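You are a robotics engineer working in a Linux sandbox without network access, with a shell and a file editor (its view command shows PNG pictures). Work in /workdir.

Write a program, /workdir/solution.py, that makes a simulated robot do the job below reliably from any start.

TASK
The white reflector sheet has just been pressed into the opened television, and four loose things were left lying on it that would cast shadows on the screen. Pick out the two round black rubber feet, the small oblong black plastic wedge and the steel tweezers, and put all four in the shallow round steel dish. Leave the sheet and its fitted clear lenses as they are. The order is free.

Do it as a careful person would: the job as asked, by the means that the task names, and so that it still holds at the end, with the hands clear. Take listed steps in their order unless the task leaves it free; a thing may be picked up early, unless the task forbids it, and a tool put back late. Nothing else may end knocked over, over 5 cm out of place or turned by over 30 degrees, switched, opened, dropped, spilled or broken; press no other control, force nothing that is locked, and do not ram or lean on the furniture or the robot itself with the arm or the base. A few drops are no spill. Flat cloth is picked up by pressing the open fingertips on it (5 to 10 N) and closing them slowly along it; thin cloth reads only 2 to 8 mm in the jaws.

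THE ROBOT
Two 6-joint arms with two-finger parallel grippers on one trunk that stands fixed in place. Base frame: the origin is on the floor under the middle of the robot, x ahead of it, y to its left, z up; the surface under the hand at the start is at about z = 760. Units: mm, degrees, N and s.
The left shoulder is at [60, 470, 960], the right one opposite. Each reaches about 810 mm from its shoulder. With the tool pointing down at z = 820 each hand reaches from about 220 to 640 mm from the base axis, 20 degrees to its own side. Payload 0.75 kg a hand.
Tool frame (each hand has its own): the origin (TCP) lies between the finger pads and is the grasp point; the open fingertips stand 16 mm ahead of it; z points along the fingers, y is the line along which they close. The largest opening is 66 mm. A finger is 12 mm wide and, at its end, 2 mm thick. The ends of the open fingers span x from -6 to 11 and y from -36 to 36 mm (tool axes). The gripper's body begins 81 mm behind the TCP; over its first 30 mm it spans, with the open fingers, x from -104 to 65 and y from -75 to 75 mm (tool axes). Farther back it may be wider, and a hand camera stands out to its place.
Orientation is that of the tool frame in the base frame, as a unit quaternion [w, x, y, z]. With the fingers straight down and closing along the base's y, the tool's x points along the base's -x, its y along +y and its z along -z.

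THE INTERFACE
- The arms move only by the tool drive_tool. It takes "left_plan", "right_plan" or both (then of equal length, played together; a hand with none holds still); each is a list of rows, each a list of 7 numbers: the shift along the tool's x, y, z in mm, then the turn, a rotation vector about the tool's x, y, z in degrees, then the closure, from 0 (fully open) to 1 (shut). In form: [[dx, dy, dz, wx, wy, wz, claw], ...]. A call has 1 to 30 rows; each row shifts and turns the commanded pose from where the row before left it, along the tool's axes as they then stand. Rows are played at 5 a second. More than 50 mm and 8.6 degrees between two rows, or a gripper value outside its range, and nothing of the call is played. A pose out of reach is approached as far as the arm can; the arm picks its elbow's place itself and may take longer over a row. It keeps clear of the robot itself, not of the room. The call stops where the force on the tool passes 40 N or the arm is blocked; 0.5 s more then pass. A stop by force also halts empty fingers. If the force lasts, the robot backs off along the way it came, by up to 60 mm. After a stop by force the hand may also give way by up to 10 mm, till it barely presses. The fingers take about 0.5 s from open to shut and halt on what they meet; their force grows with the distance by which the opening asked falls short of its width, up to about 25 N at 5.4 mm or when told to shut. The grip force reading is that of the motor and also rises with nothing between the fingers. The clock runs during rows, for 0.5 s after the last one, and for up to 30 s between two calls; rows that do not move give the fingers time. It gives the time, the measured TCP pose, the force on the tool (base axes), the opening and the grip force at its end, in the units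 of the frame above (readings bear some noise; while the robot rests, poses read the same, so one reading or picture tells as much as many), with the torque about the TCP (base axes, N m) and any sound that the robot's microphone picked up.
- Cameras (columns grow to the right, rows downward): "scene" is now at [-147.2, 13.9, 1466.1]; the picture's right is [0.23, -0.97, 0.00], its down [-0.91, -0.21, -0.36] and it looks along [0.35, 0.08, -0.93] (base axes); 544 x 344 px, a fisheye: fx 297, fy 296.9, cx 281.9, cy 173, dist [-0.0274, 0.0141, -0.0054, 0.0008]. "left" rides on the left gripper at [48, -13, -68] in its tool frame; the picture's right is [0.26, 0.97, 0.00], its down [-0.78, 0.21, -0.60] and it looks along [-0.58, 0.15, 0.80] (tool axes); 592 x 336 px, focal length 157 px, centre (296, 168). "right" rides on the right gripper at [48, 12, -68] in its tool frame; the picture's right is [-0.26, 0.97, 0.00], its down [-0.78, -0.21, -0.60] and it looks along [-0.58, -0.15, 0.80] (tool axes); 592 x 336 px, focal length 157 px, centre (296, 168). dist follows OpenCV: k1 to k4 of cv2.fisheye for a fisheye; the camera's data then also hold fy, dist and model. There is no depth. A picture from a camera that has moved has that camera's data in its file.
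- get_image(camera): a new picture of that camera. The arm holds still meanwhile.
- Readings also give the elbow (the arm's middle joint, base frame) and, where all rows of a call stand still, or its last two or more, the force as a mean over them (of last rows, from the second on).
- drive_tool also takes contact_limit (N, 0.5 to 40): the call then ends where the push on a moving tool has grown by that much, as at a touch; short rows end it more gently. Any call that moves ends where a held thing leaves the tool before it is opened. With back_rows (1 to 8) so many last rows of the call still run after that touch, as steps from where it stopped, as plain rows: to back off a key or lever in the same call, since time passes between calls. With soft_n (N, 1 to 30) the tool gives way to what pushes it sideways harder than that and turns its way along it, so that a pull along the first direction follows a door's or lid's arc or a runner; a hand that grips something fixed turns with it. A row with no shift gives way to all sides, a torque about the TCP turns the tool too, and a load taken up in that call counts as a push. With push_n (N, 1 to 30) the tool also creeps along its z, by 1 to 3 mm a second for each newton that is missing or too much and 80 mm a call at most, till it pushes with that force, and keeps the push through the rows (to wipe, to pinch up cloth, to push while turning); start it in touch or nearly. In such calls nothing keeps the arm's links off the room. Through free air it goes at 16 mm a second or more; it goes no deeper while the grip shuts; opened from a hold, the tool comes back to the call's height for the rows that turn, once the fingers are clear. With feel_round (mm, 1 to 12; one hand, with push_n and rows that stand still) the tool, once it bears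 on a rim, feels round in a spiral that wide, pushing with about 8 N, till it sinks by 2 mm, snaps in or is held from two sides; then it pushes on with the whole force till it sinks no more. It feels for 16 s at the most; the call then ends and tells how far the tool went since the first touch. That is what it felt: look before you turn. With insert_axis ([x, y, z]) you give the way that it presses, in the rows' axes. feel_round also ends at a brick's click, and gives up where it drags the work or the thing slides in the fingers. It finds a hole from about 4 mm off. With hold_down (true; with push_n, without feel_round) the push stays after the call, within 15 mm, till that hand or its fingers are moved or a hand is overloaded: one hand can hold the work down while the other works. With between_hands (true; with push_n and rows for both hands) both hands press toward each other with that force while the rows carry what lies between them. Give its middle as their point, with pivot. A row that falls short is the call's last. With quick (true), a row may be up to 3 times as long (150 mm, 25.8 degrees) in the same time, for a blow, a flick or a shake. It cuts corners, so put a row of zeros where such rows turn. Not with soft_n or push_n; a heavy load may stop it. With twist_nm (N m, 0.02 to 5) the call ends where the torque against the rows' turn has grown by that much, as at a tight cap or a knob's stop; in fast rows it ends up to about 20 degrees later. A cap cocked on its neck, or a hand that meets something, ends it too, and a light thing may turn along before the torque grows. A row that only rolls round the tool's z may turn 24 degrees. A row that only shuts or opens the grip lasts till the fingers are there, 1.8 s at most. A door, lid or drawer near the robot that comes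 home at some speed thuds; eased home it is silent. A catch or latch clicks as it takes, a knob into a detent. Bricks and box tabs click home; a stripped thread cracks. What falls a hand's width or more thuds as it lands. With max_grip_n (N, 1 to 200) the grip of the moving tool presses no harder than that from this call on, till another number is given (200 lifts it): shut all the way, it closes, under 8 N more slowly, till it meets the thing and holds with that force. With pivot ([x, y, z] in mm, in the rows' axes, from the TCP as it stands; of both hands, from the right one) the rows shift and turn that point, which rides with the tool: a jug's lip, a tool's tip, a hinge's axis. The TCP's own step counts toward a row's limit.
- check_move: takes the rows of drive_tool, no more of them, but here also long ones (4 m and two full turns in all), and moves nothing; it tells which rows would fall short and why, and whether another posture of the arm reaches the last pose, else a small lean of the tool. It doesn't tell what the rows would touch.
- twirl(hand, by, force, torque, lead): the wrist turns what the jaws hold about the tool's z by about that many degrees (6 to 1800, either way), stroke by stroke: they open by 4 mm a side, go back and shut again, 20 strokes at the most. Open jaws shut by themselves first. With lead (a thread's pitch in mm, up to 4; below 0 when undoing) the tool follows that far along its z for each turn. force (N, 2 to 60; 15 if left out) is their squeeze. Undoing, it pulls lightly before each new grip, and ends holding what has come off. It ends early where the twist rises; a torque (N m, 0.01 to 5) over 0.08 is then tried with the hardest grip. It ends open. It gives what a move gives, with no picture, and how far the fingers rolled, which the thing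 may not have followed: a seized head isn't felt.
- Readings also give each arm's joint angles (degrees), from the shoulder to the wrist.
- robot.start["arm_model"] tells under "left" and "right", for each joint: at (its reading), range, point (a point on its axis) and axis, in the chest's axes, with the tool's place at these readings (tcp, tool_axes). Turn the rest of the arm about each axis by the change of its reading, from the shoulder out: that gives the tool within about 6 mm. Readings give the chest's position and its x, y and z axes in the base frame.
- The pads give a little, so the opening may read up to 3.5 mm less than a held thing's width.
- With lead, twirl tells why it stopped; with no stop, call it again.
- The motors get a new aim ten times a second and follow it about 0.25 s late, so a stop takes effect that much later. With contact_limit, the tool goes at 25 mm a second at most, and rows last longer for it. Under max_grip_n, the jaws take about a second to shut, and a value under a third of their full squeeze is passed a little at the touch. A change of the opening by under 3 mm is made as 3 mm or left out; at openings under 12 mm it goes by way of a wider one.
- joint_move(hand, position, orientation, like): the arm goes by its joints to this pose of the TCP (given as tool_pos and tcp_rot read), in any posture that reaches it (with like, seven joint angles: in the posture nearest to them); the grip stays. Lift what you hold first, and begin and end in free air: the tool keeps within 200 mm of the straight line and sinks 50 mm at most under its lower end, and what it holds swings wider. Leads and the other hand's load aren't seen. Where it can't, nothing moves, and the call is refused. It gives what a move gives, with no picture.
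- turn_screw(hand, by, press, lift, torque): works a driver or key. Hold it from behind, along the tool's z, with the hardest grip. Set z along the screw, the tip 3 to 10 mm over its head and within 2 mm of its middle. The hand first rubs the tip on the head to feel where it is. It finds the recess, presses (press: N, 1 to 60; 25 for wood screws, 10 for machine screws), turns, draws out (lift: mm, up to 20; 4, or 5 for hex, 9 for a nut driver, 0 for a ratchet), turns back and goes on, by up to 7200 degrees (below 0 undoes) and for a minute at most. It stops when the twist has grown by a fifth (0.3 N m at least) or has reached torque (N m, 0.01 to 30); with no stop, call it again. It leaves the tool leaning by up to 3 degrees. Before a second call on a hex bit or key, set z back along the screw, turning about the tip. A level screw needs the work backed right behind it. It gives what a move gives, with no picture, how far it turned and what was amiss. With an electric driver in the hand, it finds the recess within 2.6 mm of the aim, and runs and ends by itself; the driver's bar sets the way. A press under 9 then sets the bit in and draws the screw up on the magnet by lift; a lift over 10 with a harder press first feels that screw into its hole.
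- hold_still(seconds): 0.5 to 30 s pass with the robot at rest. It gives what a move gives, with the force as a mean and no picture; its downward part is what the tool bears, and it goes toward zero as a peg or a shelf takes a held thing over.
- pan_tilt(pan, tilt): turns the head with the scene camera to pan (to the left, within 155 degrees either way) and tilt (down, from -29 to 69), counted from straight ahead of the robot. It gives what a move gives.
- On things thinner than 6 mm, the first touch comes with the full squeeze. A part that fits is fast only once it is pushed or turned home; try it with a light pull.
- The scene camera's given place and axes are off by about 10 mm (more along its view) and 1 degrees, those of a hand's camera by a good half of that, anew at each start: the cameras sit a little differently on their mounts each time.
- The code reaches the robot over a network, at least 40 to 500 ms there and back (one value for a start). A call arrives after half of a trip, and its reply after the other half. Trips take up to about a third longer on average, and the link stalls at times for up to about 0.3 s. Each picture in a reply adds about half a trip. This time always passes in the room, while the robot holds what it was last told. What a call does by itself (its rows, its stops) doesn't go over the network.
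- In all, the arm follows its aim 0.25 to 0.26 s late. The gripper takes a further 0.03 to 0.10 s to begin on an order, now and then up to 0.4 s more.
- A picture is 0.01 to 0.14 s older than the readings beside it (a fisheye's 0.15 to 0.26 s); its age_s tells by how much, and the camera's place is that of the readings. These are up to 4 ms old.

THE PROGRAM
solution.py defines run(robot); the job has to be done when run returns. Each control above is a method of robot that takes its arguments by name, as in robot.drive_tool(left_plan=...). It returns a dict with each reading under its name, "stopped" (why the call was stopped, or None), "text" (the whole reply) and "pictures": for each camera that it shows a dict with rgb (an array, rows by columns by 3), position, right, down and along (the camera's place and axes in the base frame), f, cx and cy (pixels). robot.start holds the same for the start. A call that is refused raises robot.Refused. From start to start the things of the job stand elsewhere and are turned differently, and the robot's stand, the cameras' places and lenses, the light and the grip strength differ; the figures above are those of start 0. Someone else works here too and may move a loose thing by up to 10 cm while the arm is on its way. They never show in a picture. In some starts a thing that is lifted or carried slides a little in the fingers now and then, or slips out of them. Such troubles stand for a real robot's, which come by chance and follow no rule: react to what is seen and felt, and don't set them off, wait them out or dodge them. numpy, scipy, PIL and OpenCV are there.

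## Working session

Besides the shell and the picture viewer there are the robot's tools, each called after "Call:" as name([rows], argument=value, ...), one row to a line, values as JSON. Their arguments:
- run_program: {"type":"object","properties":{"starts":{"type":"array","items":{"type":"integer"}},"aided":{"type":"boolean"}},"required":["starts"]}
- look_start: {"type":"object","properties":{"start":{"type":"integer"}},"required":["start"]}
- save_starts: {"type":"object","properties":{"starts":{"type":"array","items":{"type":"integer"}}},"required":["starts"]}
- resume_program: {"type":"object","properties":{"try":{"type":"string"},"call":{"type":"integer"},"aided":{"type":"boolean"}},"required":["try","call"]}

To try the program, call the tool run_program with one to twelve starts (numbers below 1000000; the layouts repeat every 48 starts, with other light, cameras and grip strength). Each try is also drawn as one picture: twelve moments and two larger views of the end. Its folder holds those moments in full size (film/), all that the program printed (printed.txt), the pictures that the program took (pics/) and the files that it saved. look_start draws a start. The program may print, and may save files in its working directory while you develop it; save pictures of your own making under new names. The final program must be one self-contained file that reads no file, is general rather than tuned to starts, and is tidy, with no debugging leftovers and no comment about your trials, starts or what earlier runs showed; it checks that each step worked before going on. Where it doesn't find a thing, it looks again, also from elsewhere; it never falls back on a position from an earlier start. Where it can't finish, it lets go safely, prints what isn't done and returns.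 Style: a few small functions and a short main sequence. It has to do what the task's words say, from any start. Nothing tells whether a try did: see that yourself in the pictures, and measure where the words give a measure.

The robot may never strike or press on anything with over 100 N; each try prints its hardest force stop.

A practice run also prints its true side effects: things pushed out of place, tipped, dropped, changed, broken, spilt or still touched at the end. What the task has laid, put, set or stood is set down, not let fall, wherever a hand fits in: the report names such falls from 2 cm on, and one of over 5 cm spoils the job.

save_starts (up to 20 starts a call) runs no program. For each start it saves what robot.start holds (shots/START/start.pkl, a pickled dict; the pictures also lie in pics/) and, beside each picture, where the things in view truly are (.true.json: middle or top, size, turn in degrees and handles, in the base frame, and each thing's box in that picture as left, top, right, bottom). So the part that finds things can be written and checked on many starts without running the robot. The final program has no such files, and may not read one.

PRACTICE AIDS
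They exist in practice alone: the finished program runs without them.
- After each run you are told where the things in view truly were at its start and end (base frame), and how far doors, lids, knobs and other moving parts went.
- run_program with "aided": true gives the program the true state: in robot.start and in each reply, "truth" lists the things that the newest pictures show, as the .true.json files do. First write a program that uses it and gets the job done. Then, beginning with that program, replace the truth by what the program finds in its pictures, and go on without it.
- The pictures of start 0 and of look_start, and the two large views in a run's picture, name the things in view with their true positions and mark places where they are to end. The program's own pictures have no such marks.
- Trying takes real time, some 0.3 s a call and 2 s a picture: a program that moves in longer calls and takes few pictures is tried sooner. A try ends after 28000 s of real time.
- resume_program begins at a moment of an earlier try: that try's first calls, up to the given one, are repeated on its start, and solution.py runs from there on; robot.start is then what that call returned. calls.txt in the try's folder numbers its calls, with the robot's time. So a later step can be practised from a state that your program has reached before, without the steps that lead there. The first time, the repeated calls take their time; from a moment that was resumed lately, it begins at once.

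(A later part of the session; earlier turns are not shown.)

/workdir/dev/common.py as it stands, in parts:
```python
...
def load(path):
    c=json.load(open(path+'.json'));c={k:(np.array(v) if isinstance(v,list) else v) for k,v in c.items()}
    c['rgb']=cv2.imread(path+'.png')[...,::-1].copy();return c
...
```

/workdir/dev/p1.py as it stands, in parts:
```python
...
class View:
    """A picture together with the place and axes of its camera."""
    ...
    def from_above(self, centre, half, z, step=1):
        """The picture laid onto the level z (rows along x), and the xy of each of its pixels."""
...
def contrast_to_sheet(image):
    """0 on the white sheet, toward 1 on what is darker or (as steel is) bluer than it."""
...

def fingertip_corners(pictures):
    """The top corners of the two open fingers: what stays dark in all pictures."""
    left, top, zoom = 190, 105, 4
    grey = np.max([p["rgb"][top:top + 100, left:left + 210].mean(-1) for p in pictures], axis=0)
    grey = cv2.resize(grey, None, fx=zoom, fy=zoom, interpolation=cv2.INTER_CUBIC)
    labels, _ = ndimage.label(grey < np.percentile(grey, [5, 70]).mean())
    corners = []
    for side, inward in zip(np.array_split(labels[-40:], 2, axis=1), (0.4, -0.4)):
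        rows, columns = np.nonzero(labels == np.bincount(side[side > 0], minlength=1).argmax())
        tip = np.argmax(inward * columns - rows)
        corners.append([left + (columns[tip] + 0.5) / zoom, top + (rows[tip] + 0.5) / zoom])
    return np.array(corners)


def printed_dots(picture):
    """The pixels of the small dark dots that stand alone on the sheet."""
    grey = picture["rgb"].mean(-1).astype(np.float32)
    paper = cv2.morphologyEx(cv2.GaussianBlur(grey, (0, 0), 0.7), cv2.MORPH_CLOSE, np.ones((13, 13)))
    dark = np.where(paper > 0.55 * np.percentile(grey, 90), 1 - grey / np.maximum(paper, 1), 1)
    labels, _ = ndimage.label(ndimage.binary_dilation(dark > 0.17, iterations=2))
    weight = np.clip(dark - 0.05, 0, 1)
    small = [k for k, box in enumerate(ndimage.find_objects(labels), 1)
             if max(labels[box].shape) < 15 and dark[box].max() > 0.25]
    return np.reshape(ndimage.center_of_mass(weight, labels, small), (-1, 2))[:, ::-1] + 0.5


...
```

```bash
cd /workdir; cat dev/t_cal.py; cat dev/explore_base.py; cat solution.py; cat dev/common.py; cat dev/kin.py; cat dev/montage.py
```

```text
import sys,time;sys.path.insert(0,'dev');from p1 import *
import pickle
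np.set_printoptions(precision=1,suppress=True,linewidth=200)
def pose(r,h):
    q=r[h+'_tcp_rot']; return np.array(r[h+'_tool_pos'],float),Rotation.from_quat([*q[1:],q[0]]).as_matrix()
for s in (0,1,7,14):
    L=pickle.load(open(f'runs/004_start{s}/log.pkl','rb'))
    for h,o in (('right',0),('left',57)):
        for idx in ([4,8,10,20],[6,8,10,20,22],[4,8,20]):
            pics=[L[i+o][3]['pictures'][h] for i in idx];P=[pose(L[i+o-1][3],h) for i in idx]
            C=fingertip_corners(pics)
            v=View(pics[0]);A=P[0][1].T@v.axes;e0=P[0][1].T@(v.position-P[0][0])
            T=np.array([[6,-33.5,16],[6,33.5,16]])
            sol=least_squares(lambda e:(View(pics[0],e,A).pixels(T)-C).ravel(),e0)
            t=time.time()
            r=fit_tilt([View(p,q+R@sol.x,R@A) for p,(q,R) in zip(pics,P)],[q for q,R in P])
            print(s,h,C.ravel(),sol.x,'%.2f'%abs(sol.fun).max(),'|',r[0],'%.1f'%r[1],r[2],'%.1fs'%(time.time()-t))
        zs=[L[i][3][h+'_tool_pos'][2] for i in range(24+o,44+o,2)];q,R=pose(L[40+o][3],h);print('   contact sheet z',min((q+turned(r[0])@R@[x,y,16])[2] for x in(-6,6) for y in (-17,17)))
print('scene')
for s in range(24):
    st=pickle.load(open(f'shots/{s}/start.pkl','rb'));v=View(st['pictures']['scene'])
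    t=time.time();T=things_on_sheet(v,(460,100),(260,260),SHEET_Z);d=find_dish(v,(450,-280),(260,260),TABLE_Z,2)
    import json;tr=[t['centre'] for t in json.load(open(f'shots/{s}/pics/000_scene.true.json'))['things'] if 'dish' in t['name']]
    print(s,[(t.kind,*t.xy.round().tolist(),t.heading and round(t.heading)) for t in T],'%.2f'%d[0],d[1]-tr[0][:2],d[2],'%.1f'%(time.time()-t))
import numpy as np, pickle
from scipy.spatial.transform import Rotation as Rot
np.set_printoptions(precision=1,suppress=True,linewidth=200)
LOG=[]
def pose(r,h):
    q=r[h+'_tcp_rot']; return np.array(r[h+'_tool_pos'],float),Rot.from_quat([*q[1:],q[0]]).as_matrix()
def down(az,lean=0):
    return Rot.from_euler('z',az,degrees=True).as_matrix()@Rot.from_euler('y',-lean,degrees=True).as_matrix()@np.diag([-1.,1,-1])
class Arm:
    def __init__(s,robot,h):
        s.robot=robot;s.h=h;s.r=robot.start;s.p,s.R=pose(s.r,h);s.c=0;s.v=0
    def go(s,p,R=None,c=None,step=30,rest=1,tag='',**kw):
        R=s.R if R is None else R; c=s.c if c is None else c
        p=np.array(p,float)
        rv=Rot.from_matrix(s.R.T@R).as_rotvec()
        n=int(max(1,np.ceil(np.linalg.norm(p-s.p)/step),np.ceil(np.degrees(np.linalg.norm(rv))/8)))
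        rows=[];Rk=s.R
        for k in range(n):
            rows.append([*(Rk.T@(p-s.p)/n),*np.degrees(rv/n),c]);Rk=Rk@Rot.from_rotvec(rv/n).as_matrix()
        rows+=[[0]*6+[c]]*rest
        r=s.robot.drive_tool(**{s.h+'_plan':[[float(x) for x in w] for w in rows]},**kw)
        s.p,s.R,s.c,s.r=p,R,c,r
        mp,mR=pose(r,s.h)
        if s.v: print(tag,'t',r['time'],'cmd',p,'err',mp-p,'rot',np.degrees(Rot.from_matrix(mR@R.T).as_rotvec()),'F',r[s.h+'_force'],'gap',r[s.h+'_finger_gap'],r[s.h+'_finger_force'],r['stopped'],list(r['pictures']))
        LOG.append((tag,p,R,r))
        return r
def pic(robot,c,tag):
    r=robot.get_image(camera=c);LOG.append((tag,None,None,r));return r
def run(robot):
    try: main(robot)
    finally: pickle.dump(LOG,open('log.pkl','wb'))
import numpy as np, pickle
from scipy.spatial.transform import Rotation as Rot
np.set_printoptions(precision=1,suppress=True,linewidth=200)
LOG=[]
def pose(r,h):
    q=r[h+'_tcp_rot']; return np.array(r[h+'_tool_pos'],float),Rot.from_quat([*q[1:],q[0]]).as_matrix()
def down(az,lean=0):
    return Rot.from_euler('z',az,degrees=True).as_matrix()@Rot.from_euler('y',-lean,degrees=True).as_matrix()@np.diag([-1.,1,-1])
class Arm:
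    def __init__(s,robot,h):
        s.robot=robot;s.h=h;s.r=robot.start;s.p,s.R=pose(s.r,h);s.c=0;s.v=0
    def go(s,p,R=None,c=None,step=30,rest=1,tag='',**kw):
        R=s.R if R is None else R; c=s.c if c is None else c
        p=np.array(p,float)
        rv=Rot.from_matrix(s.R.T@R).as_rotvec()
        n=int(max(1,np.ceil(np.linalg.norm(p-s.p)/step),np.ceil(np.degrees(np.linalg.norm(rv))/8)))
        rows=[];Rk=s.R
        for k in range(n):
            rows.append([*(Rk.T@(p-s.p)/n),*np.degrees(rv/n),c]);Rk=Rk@Rot.from_rotvec(rv/n).as_matrix()
        rows+=[[0]*6+[c]]*rest
        r=s.robot.drive_tool(**{s.h+'_plan':[[float(x) for x in w] for w in rows]},**kw)
        s.p,s.R,s.c,s.r=p,R,c,r
        mp,mR=pose(r,s.h)
        if s.v: print(tag,'t',r['time'],'cmd',p,'err',mp-p,'rot',np.degrees(Rot.from_matrix(mR@R.T).as_rotvec()),'F',r[s.h+'_force'],'gap',r[s.h+'_finger_gap'],r[s.h+'_finger_force'],r['stopped'],list(r['pictures']))
        LOG.append((tag,p,R,r))
        return r
def pic(robot,c,tag):
    r=robot.get_image(camera=c);LOG.append((tag,None,None,r));return r
def run(robot):
    try: main(robot)
    finally: pickle.dump(LOG,open('log.pkl','wb'))

SH={'left':np.array([60,470.]),'right':np.array([60,-470.])}
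def azim(h,p):
    d=np.array(p[:2])-SH[h];return np.degrees(np.arctan2(d[1],d[0])),np.hypot(*d)
def main(robot):
    L,R=Arm(robot,'left'),Arm(robot,'right')
    tv=[t for t in robot.start['truth'] if t['name']=='opened television'][0]['centre'];x0,y0=tv[:2];print(tv)
    robot.pan_tilt(pan=-5,tilt=55)
    L.go([300,380,1000],down(-30),tag='park');R.go([330,-330,1000],down(20),tag='park')
    pic(robot,'scene','scene')
    for A,spot in ((R,[x0-45,y0-235]),(L,[x0-30,y0-50])):
        h=A.h;az,d=azim(h,spot);lean=np.degrees(np.arcsin(max(0,d-565)/200));print(h,az,d,lean)
        u=np.array([np.cos(np.radians(az)),np.sin(np.radians(az))]);v=np.array([-u[1],u[0]])
        for off,z,da,dl in (((-30,0),930,0,0),((-30,0),880,0,0),((-30,40),880,0,0),((-30,-40),880,0,0),((-70,0),880,0,0),((-30,0),880,-40,0),((-30,0),880,40,0),((0,0),880,0,12),((0,0),850,0,0),((0,0),820,0,0)):
            A.go([*(spot+off[0]*u+off[1]*v),z],down(az+da,lean+dl),tag='grid',rest=2);pic(robot,h,'grid')
        A.go(A.p,c=.5)
        A.v=1
        for z in range(808,771,-4):
            A.go([*spot,z],tag='down');pic(robot,h,'down')
        A.go(A.p,c=.75,tag='close',rest=3);pic(robot,h,'close')
        for z in range(776,817,8):
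            A.go([*spot,z],tag='up');pic(robot,h,'up')
        A.v=0
        A.go([*spot,900],tag='up',c=0)
        A.go([330,380 if h=='left' else -330,1000],down(0),tag='park')
    pic(robot,'scene','end')
import json,numpy as np,cv2,pickle
from scipy.spatial.transform import Rotation as Rot
np.set_printoptions(precision=1,suppress=True,linewidth=200)
def load(path):
    c=json.load(open(path+'.json'));c={k:(np.array(v) if isinstance(v,list) else v) for k,v in c.items()}
    c['rgb']=cv2.imread(path+'.png')[...,::-1].copy();return c
def axes(c): return np.array([c['right'],c['down'],c['along']]).T
def project(c,P,R=None,t=None):
    R=axes(c) if R is None else R;t=c['position'] if t is None else t
    X=(P-t)@R
    if c.get('model')=='fisheye':
        r=np.hypot(X[...,0],X[...,1]);th=np.arctan2(r,X[...,2]);k=c['dist']
        d=th*(1+k[0]*th**2+k[1]*th**4+k[2]*th**6+k[3]*th**8)/np.maximum(r,1e-9)
        return np.stack([c['f']*X[...,0]*d+c['cx'],c['fy']*X[...,1]*d+c['cy']],-1)
    z=np.maximum(X[...,2],1e-6)
    return np.stack([c['f']*X[...,0]/z+c['cx'],c['f']*X[...,1]/z+c['cy']],-1)
def top(c,x0,x1,y0,y1,z,s=1,R=None,t=None):
    X,Y=np.meshgrid(np.arange(x1,x0,-s),np.arange(y1,y0,-s),indexing='ij')
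    uv=project(c,np.stack([X,Y,0*X+z],-1),R,t).astype(np.float32)
    return cv2.remap(c['rgb'],uv[...,0]-.5,uv[...,1]-.5,cv2.INTER_CUBIC)
from scipy import ndimage as ndi
from scipy.optimize import least_squares
def rays(c,uv,R=None):
    R=axes(c) if R is None else R
    uv=np.atleast_2d(uv)
    return np.c_[(uv[:,0]-c['cx'])/c['f'],(uv[:,1]-c['cy'])/c['f'],np.ones(len(uv))]@R.T
def hit(c,uv,z,R=None,t=None):
    t=c['position'] if t is None else t
    d=rays(c,uv,R);return t+d*((z-t[2])/d[:,2])[:,None]
def dots(c):
    g=c['rgb'].astype(np.float32).mean(2)
    bg=cv2.morphologyEx(cv2.GaussianBlur(g,(0,0),.7),cv2.MORPH_CLOSE,np.ones((15,15),np.uint8))
    d=1-g/np.maximum(bg,1)
    lab,n=ndi.label((d>.22)&(bg>110),np.ones((3,3)))
    out=[]
    for i,s in enumerate(ndi.find_objects(lab)):
        y0,y1,x0,x1=s[0].start-3,s[0].stop+3,s[1].start-3,s[1].stop+3
        if min(y0,x0)<0 or y1>g.shape[0] or x1>g.shape[1] or max(y1-y0,x1-x0)>22: continue
        w=d[y0:y1,x0:x1];m=ndi.binary_dilation(lab[y0:y1,x0:x1]==i+1,iterations=2)
        if (w[~m]>.13).any() or (bg[y0:y1,x0:x1]<110).any(): continue
        cy,cx=ndi.center_of_mass(np.clip(w-.05,0,1)*m);out.append((x0+cx+.5,y0+cy+.5))
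    return np.array(out).reshape(-1,2)
def tips(c):
    g=c['rgb'].astype(np.float32).mean(2)[110:230,190:400]
    G=cv2.resize(g,None,fx=4,fy=4,interpolation=cv2.INTER_CUBIC)
    lab,n=ndi.label(G<(np.percentile(g,85)+np.percentile(g,10))/2)
    out=[]
    for seed,dirn in (((-1,0),(.4,-1)),((-1,-1),(-.4,-1))):
        half=lab[-1,:420] if seed[1]==0 else lab[-1,420:]
        k=np.bincount(half[half>0]).argmax();yy,xx=np.nonzero(lab==k)
        j=np.argmax(xx*dirn[0]+yy*dirn[1]);out.append((190+(xx[j]+.5)/4,110+(yy[j]+.5)/4))
    return np.array(out)
import numpy as np
from scipy.spatial.transform import Rotation as Rot
from scipy.optimize import least_squares
def fk(m,q):
    p=np.array(m['tcp'],float);R=np.array(m['tool_axes']).T
    for i in range(6,-1,-1):
        a=np.array(m['axis'][i],float)
        if not a.any(): continue
        r=Rot.from_rotvec(a/np.linalg.norm(a)*np.radians(q[i]-m['at'][i])).as_matrix();c=np.array(m['point'][i])
        p=c+r@(p-c);R=r@R
    return p+[0,0,960],R
def ik(m,p,R,q0):
    def f(x):
        pp,RR=fk(m,np.insert(x,2,0));return np.r_[pp-p,200*Rot.from_matrix(RR@R.T).as_rotvec()]
    return np.insert(least_squares(f,np.delete(q0,2)).x,2,0)
import sys,cv2,numpy as np
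out,cols,scale=sys.argv[1],int(sys.argv[2]),float(sys.argv[3])
ims=[]
for f in sys.argv[4:]:
    im=cv2.imread(f); o=np.zeros((344,592,3),np.uint8); im=im[:344,:592]; o[:im.shape[0],:im.shape[1]]=im
    o=cv2.resize(o,None,fx=scale,fy=scale,interpolation=cv2.INTER_CUBIC)
    cv2.putText(o,f.split('/')[-1],(3,14),0,0.5,(0,255,0),1);ims.append(o)
while len(ims)%cols: ims.append(np.zeros_like(ims[0]))
cv2.imwrite(out,np.vstack([np.hstack(ims[i:i+cols]) for i in range(0,len(ims),cols)]))
```

View /workdir/start0/pics/000_scene.png

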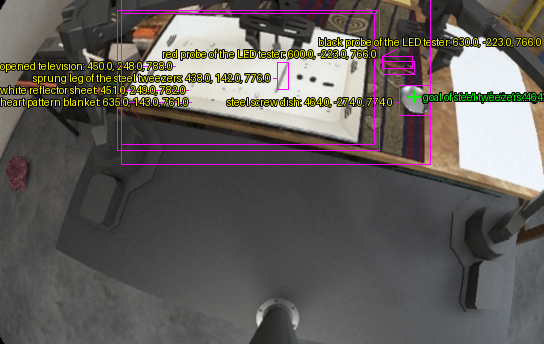

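```bash
cd /workdir; ls runs/004_start1/pics | head -80; python3 - <<'E'
import pickle,cv2,numpy as np
ims=[]
for s in (0,1,7,14):
    L=pickle.load(open(f'runs/004_start{s}/log.pkl','rb'))
    row=[]
    for h,o in (('right',0),('left',57)):
        pics=[L[i+o][3]['pictures'][h]['rgb'] for i in (4,8,10,20)]
        row.append(cv2.resize(np.max(pics,0)[90:240,170:420,::-1],None,fx=2,fy=2))
    ims.append(np.hstack(row))
cv2.imwrite('dev/m.png',np.vstack(ims))
E
cat shots/0/pics/000_scene.true.json | head -c 3500
```

```text
000_left.json
000_left.png
000_right.json
000_right.png
000_scene.json
000_scene.png
005_scene.json
005_scene.png
007_right.json
007_right.png
009_right.json
009_right.png
012_right.json
012_right.png
014_right.json
014_right.png
017_right.json
017_right.png
019_right.json
019_right.png
022_right.json
022_right.png
024_right.json
024_right.png
026_right.json
026_right.png
029_right.json
029_right.png
032_right.json
032_right.png
034_right.json
034_right.png
037_right.json
037_right.png
039_right.json
039_right.png
041_right.json
041_right.png
043_right.json
043_right.png
046_right.json
046_right.png
048_right.json
048_right.png
050_right.json
050_right.png
052_right.json
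052_right.png
055_right.json
055_right.png
057_right.json
057_right.png
059_right.json
059_right.png
061_right.json
061_right.png
064_right.json
064_right.png
066_right.json
066_right.png
068_right.json
068_right.png
073_left.json
073_left.png
075_left.json
075_left.png
078_left.json
078_left.png
080_left.json
080_left.png
082_left.json
082_left.png
085_left.json
085_left.png
087_left.json
087_left.png
090_left.json
090_left.png
092_left.json
092_left.png
{"time_s": 0.0, "things": [{"name": "black plastic wedge", "centre": [441.0, 0.0, 777.0], "size": [34.0, 10.0, 8.0], "yaw": -83.0, "tilt": 1, "foot_top_z": [772.0, 781.0]}, {"name": "steel screw dish", "centre": [464.0, -274.0, 774.0], "size": [104.0, 101.0, 23.0], "yaw": 51.0, "tilt": 0, "foot_top_z": [762.0, 786.0], "box": [399, 85, 430, 115]}, {"name": "rubber foot", "centre": [449.0, 49.0, 776.0], "size": [20.0, 20.0, 7.0], "yaw": -91.0, "tilt": 1, "foot_top_z": [772.0, 780.0]}, {"name": "rubber foot", "centre": [450.0, 90.0, 775.0], "size": [20.0, 20.0, 7.0], "yaw": -89.0, "tilt": 1, "foot_top_z": [771.0, 779.0]}, {"name": "steel tweezers", "centre": [439.0, 142.0, 773.0], "size": [125.0, 10.0, 2.0], "yaw": -4.0, "tilt": 0, "foot_top_z": [772.0, 774.0]}, {"name": "sprung leg of the steel tweezers", "centre": [438.0, 142.0, 776.0], "moves": "turns", "axis": [-0.07, -1.0, 0.0], "pivot": [390.0, 145.0, 773.0], "now": 3.4, "shut_open": [0.0, 4.0], "box": [277, 62, 288, 89]}, {"name": "white reflector sheet", "centre": [451.0, 249.0, 782.0], "corners": [[650.0, -100.0, 809.0], [650.0, 600.0, 809.0], [253.0, 600.0, 809.0], [253.0, -100.0, 809.0]], "top_z": 813.0, "own_corners": [[251.0, 598.0, 809.0], [251.0, -98.0, 809.0], [652.0, -98.0, 808.0], [652.0, 598.0, 808.0]], "lies_open": 1.0, "box": [121, 13, 374, 144]}, {"name":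 "opened television", "centre": [450.0, 248.0, 788.0], "size": [728.0, 421.0, 51.0], "yaw": -90.0, "tilt": 0, "foot_top_z": [762.0, 814.0], "box": [117, 10, 379, 150]}, {"name": "red probe of the LED tester", "centre": [600.0, -223.0, 766.0], "size": [115.0, 10.0, 9.0], "yaw": -98.0, "tilt": 0, "foot_top_z": [761.0, 771.0], "box": [383, 61, 414, 74]}, {"name": "black probe of the LED tester", "centre": [630.0, -223.0, 766.0], "size": [115.0, 10.0, 9.0], "yaw": -98.0, "tilt": 0, "foot_top_z": [761.0, 771.0], "box": [382, 56, 412, 68]}, {"name": "heart pattern blanket", "centre": [635.0, 143.0, 761.0], "corners": [[1010.0, -315.0, 761.0], [1010.0, 482.0, 761.0], [260.0, 633.0, 761.0], [260.0, -315.0, 761.0]], "top_z": 761.0, "own_corners": [[260.0, 633.0, 761.0], [260.0, -315.0, 761.0], [1010.0, -315.0, 761.0], [1010.0, 482.0, 761.0]], "lies_open": 1.0, "box": [121, -4, 430, 164]}]}
```

View /workdir/dev/m.png

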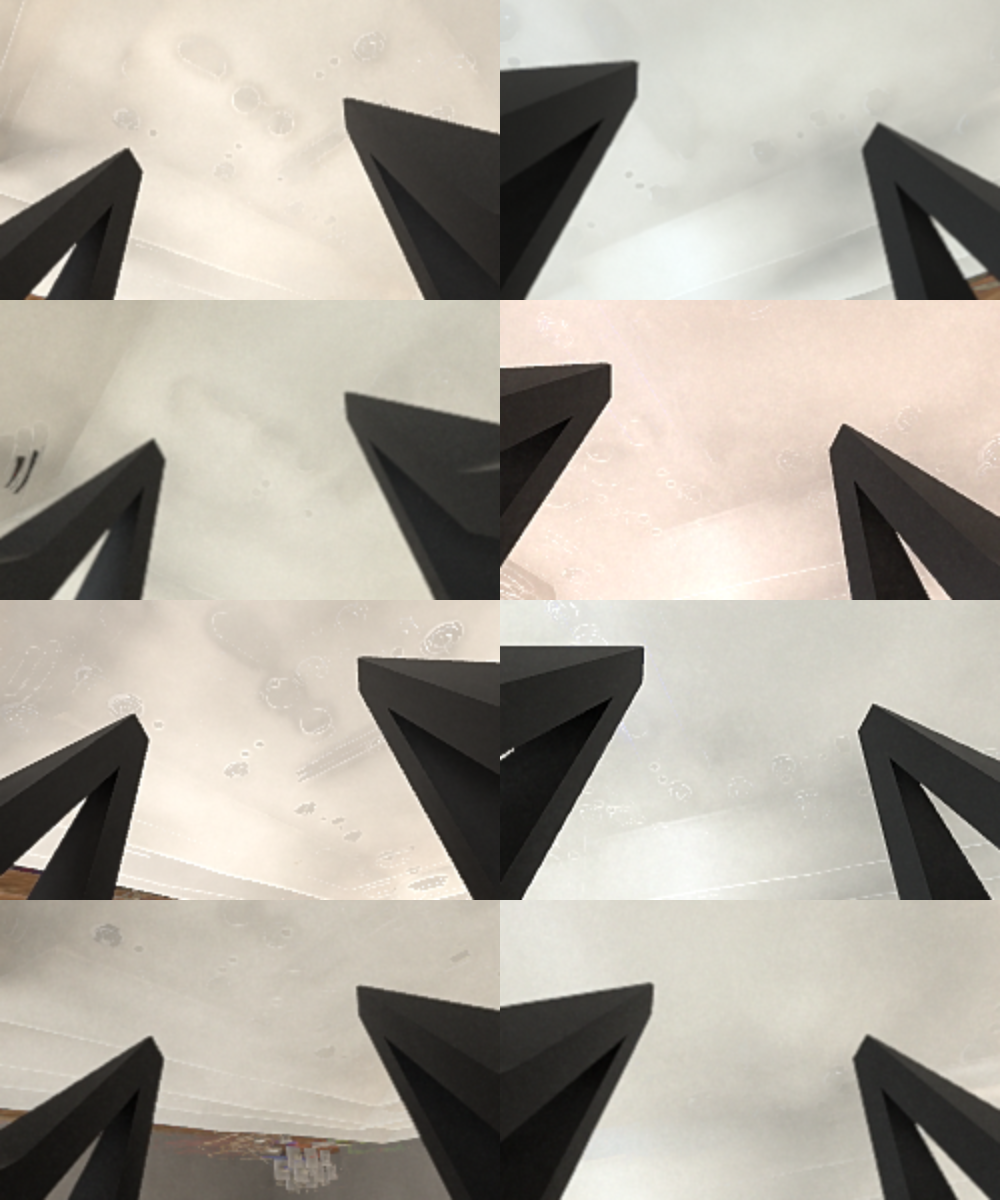

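```bash
cd /workdir; python3 - <<'E'
import re
s=open('dev/p1.py').read()
a=s.index('def fingertip_corners');b=s.index('def printed_dots')
s=s[:a]+'''def fingertip_corners(pictures):
    """The top corners of the two open fingers: the two large shapes that stay dark in all pictures."""
    left, top, zoom = 170, 90, 4
    grey = np.max([p["rgb"][top:top + 115, left:left + 250].mean(-1) for p in pictures], axis=0)
    grey = cv2.resize(grey, None, fx=zoom, fy=zoom, interpolation=cv2.INTER_CUBIC)
    labels, _ = ndimage.label(grey < np.percentile(grey, [5, 70]).mean())
    fingers = [np.argwhere(labels == k)[:, ::-1] for k in np.bincount(labels.ravel())[1:].argsort()[-2:] + 1]
    fingers.sort(key=lambda finger: finger[:, 0].mean())
    tips = [finger[np.argmax(finger @ [inward, -1])] for finger, inward in zip(fingers, (0.4, -0.4))]
    return (np.array(tips) + 0.5) / zoom + [left, top]


'''+s[b:]
open('dev/p1.py','w').write(s)
E
sed -i 's/^print(.scene.)/sys.exit()/' dev/t_cal.py; python3 dev/t_cal.py
python3 - <<'E'
import pickle,numpy as np
np.set_printoptions(precision=1,suppress=True,linewidth=220)
from scipy.spatial.transform import Rotation as Rot
for s in (0,1,7,14):
    L=pickle.load(open(f'/workdir/runs/004_start{s}/log.pkl','rb'))
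    for h in ('right','left'):
        pass
    rows=[(t,p,R,r) for t,p,R,r in L if t=='down' and p is not None]
    for h,rr in (('right',rows[:10]),('left',rows[10:])):
        print(s,h,'z',np.array([r[h+'_tool_pos'][2] for t,p,R,r in rr]))
        print('   lag',np.array([r[h+'_tool_pos'][2]-p[2] for t,p,R,r in rr]))
        print('   Fz ',np.array([r[h+'_force'][2] for t,p,R,r in rr]))
        t,p,R,r=rr[2];q=r[h+'_tcp_rot'];print('   rot',Rot.from_matrix(Rot.from_quat([*q[1:],q[0]]).as_matrix()@R.T).as_rotvec(degrees=True),'xy',np.array(r[h+'_tool_pos'][:2])-p[:2])
E
```

```text
0 right [234.6 164.4 342.4 139.4] [ 51.4  18.5 -64.6] 0.16 | [-0.2 -0.7  1. ] 770.8 35 0.4s
0 right [234.4 164.1 342.6 139.4] [ 51.   18.3 -64.4] 0.20 | [-0.2 -0.7  1.2] 770.4 55 0.5s
0 right [234.6 164.4 342.4 139.4] [ 51.4  18.5 -64.6] 0.16 | [-0.1 -0.3  0.8] 770.3 18 0.2s
   contact sheet z 769.666847313705
0 left [236.9 120.6 358.9 151.6] [ 40.5 -12.1 -60.4] 0.46 | [ 7.2 -6.5 -4.1] 773.2 25 0.3s
0 left [237.4 120.9 358.9 151.6] [ 40.5 -12.4 -60.7] 0.41 | [ 6.7 -6.2 -3.5] 773.2 38 0.6s
0 left [236.9 120.6 358.9 151.6] [ 40.5 -12.1 -60.4] 0.46 | [ 7.8 -6.8 -1.9] 770.9 13 0.2s
   contact sheet z 772.5576998013736
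1 right [246.9 159.9 343.1 136.4] [ 56.   15.7 -76.3] 0.54 | [-2.1 -0.4  1.1] 770.5 20 0.3s
1 right [246.9 159.9 343.1 136.4] [ 55.9  15.6 -76.4] 0.52 | [-1.8 -0.4  1. ] 770.8 27 0.5s
1 right [246.9 159.9 343.1 136.4] [ 56.   15.7 -76.3] 0.54 | [-2.2 -0.5  0.9] 770.9 9 0.2s
   contact sheet z 772.6431807783842
1 left [224.6 122.1 341.4 152.1] [ 45.   -4.6 -64.7] 1.05 | [-1.2 -0.7  2. ] 774.6 43 0.4s
1 left [225.1 122.4 341.4 152.1] [ 45.1  -4.7 -65. ] 0.90 | [-1.2 -0.5  1.9] 775.4 54 0.6s
1 left [224.6 122.1 341.4 152.1] [ 45.   -4.6 -64.7] 1.05 | [-1.3 -0.8  2.6] 773.6 21 0.2s
   contact sheet z 773.024953608164
7 right [237.6 147.1 349.6 118.9] [ 42.3  12.8 -68.4] 0.27 | [1.2 0.4 0.4] 771.5 33 0.4s
7 right [237.6 147.1 349.6 118.9] [ 42.3  12.9 -68.4] 0.28 | [1.1 0.2 0.5] 771.1 42 0.6s
7 right [237.4 147.1 349.9 118.9] [ 42.1  12.8 -68. ] 0.20 | [1.4 0.5 0.9] 770.6 18 0.2s
   contact sheet z 770.2012480281404
7 left [241.4 113.4 356.4 142.1] [ 39.  -12.3 -68. ] 0.27 | [-0.8  0.1  2.4] 773.4 37 0.4s
7 left [241.4 113.4 356.4 142.1] [ 38.9 -12.5 -68. ] 0.28 | [-0.8 -0.1  2.5] 773.0 48 0.5s
7 left [241.4 113.4 356.4 142.1] [ 39.  -12.3 -68. ] 0.27 | [-0.6  0.2  1.8] 773.1 16 0.2s
   contact sheet z 771.2939069273534
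14 right [245.6 158.4 349.4 133.1] [ 51.9  12.8 -70.7] 0.51 | [-2.6 -2.7  1.2] 773.7 40 0.3s
14 right [245.6 158.4 349.4 133.1] [ 51.8  12.9 -70.8] 0.59 | [-2.4 -2.6  1.2] 773.6 59 0.6s
14 right [245.6 158.4 348.9 133.4] [ 52.1  13.  -71.1] 0.45 | [-2.6 -2.9  0.9] 773.9 21 0.2s
   contact sheet z 773.821389382262
14 left [245.1 131.6 353.4 157.6] [ 48.7 -15.  -67.2] 0.17 | [ 5.8 -1.4  2.8] 771.8 63 0.4s
14 left [245.1 131.6 353.4 157.6] [ 48.8 -15.  -67.1] 0.17 | [ 5.7 -1.1  3. ] 772.2 91 0.9s
14 left [245.1 131.6 353.4 157.6] [ 48.7 -15.  -67.2] 0.17 | [ 5.9 -1.4  2.8] 772.3 33 0.3s
   contact sheet z 772.805117060469
0 right z [815.2 808.6 806.4 802.4 798.5 794.2 790.7 787.2 786.6 787.2]
   lag [ 7.2  4.6  6.4  6.4  6.5  6.2  6.7  7.2 10.6 15.2]
   Fz  [ 5.1  3.9  4.5  4.3  5.5  4.8  5.8  5.7  8.7 12.5]
   rot [ 0.1 -0.4  0.2] xy [2.1 0. ]
0 left z [815.2 811.3 806.9 803.6 799.5 795.2 792.  791.5 791.4 791. ]
   lag [ 7.2  7.3  6.9  7.6  7.5  7.2  8.  11.5 15.4 19. ]
   Fz  [ 5.4  5.6  5.1  5.1  6.4  5.5  7.1 11.4 17.3 25.4]
   rot [-0.5 -0.2 -0. ] xy [ 1.3 -2.4]
1 right z [814.7 811.1 806.9 801.8 797.6 794.2 790.9 789.1 789.3 789.2]
   lag [ 6.7  7.1  6.9  5.8  5.6  6.2  6.9  9.1 13.3 17.2]
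   Fz  [ 5.4  5.2  5.2  5.   4.1  4.1  4.3  7.2 11.1 15. ]
   rot [ 0.3 -0.7  0.1] xy [3.  3.5]
1 left z [815.2 811.4 807.1 804.1 799.2 794.8 791.  789.4 789.5 789.5]
   lag [ 7.2  7.4  7.1  8.1  7.2  6.8  7.   9.4 13.5 17.5]
   Fz  [ 6.   5.5  5.6  5.4  5.7  5.   4.2  8.7 14.8 20.6]
   rot [-0.8 -0.4  0.1] xy [ 1.2 -3.4]
7 right z [816.5 810.5 806.9 802.8 799.4 794.8 789.9 787.8 787.5 787.7]
   lag [ 8.5  6.5  6.9  6.8  7.4  6.8  5.9  7.8 11.5 15.7]
   Fz  [ 5.5  4.   5.1  4.7  4.3  5.7  4.4  6.2  7.7 11.8]
   rot [ 0.5 -0.4  0.4] xy [0.7 0.4]
7 left z [814.6 810.8 806.6 802.7 798.9 794.6 790.  787.8 787.5 787.3]
   lag [ 6.6  6.8  6.6  6.7  6.9  6.6  6.   7.8 11.5 15.3]
   Fz  [ 4.8  5.9  6.2  6.   5.8  5.5  6.1  9.4 16.3 21. ]
   rot [-0.4 -0.8 -0.3] xy [ 5.  -2.9]
14 right z [813.6 810.3 803.2 798.6 796.4 792.5 792.2 791.4 791.8 791.4]
   lag [ 5.6  6.3  3.2  2.6  4.4  4.5  8.2 11.4 15.8 19.4]
   Fz  [ 4.6  5.5  4.1  3.7  4.6  3.6  7.5  9.9 12.7 14.2]
   rot [-0.1 -0.  -0.1] xy [ 1.  -0.6]
14 left z [814.9 810.6 807.3 803.4 798.3 794.7 790.9 790.6 790.4 790.1]
   lag [ 6.9  6.6  7.3  7.4  6.3  6.7  6.9 10.6 14.4 18.1]
   Fz  [ 5.1  5.6  5.4  5.3  5.3  4.7  6.8 11.5 15.5 21.2]
   rot [-0.6 -0.6 -0.2] xy [ 2.3 -3.1]
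```

```bash
cd /workdir; cat > dev/t.py <<'E'
import sys;sys.path.insert(0,'dev');from p1 import *
import pickle
rows=[]
for s in (0,1,7,14):
    L=pickle.load(open(f'runs/004_start{s}/log.pkl','rb'))
    v=View([r for t,p,R,r in L if t=='scene'][0]['pictures']['scene'])
    im,grid=v.from_above((460,60),(290,330),SHEET_Z+3)
    c=contrast_to_sheet(im)
    rows.append(np.vstack([im[::-1,::-1,::-1],np.dstack([np.clip(c*3,0,1)*255]*3)[::-1,::-1]]))
cv2.imwrite('dev/m.png',cv2.resize(np.hstack(rows),None,fx=.72,fy=.72,interpolation=cv2.INTER_AREA))
E
python3 dev/t.py
```

```text
[ WARN:0@1.051] global loadsave.cpp:1063 imwrite_ Unsupported depth image for selected encoder is fallbacked to CV_8U.
```

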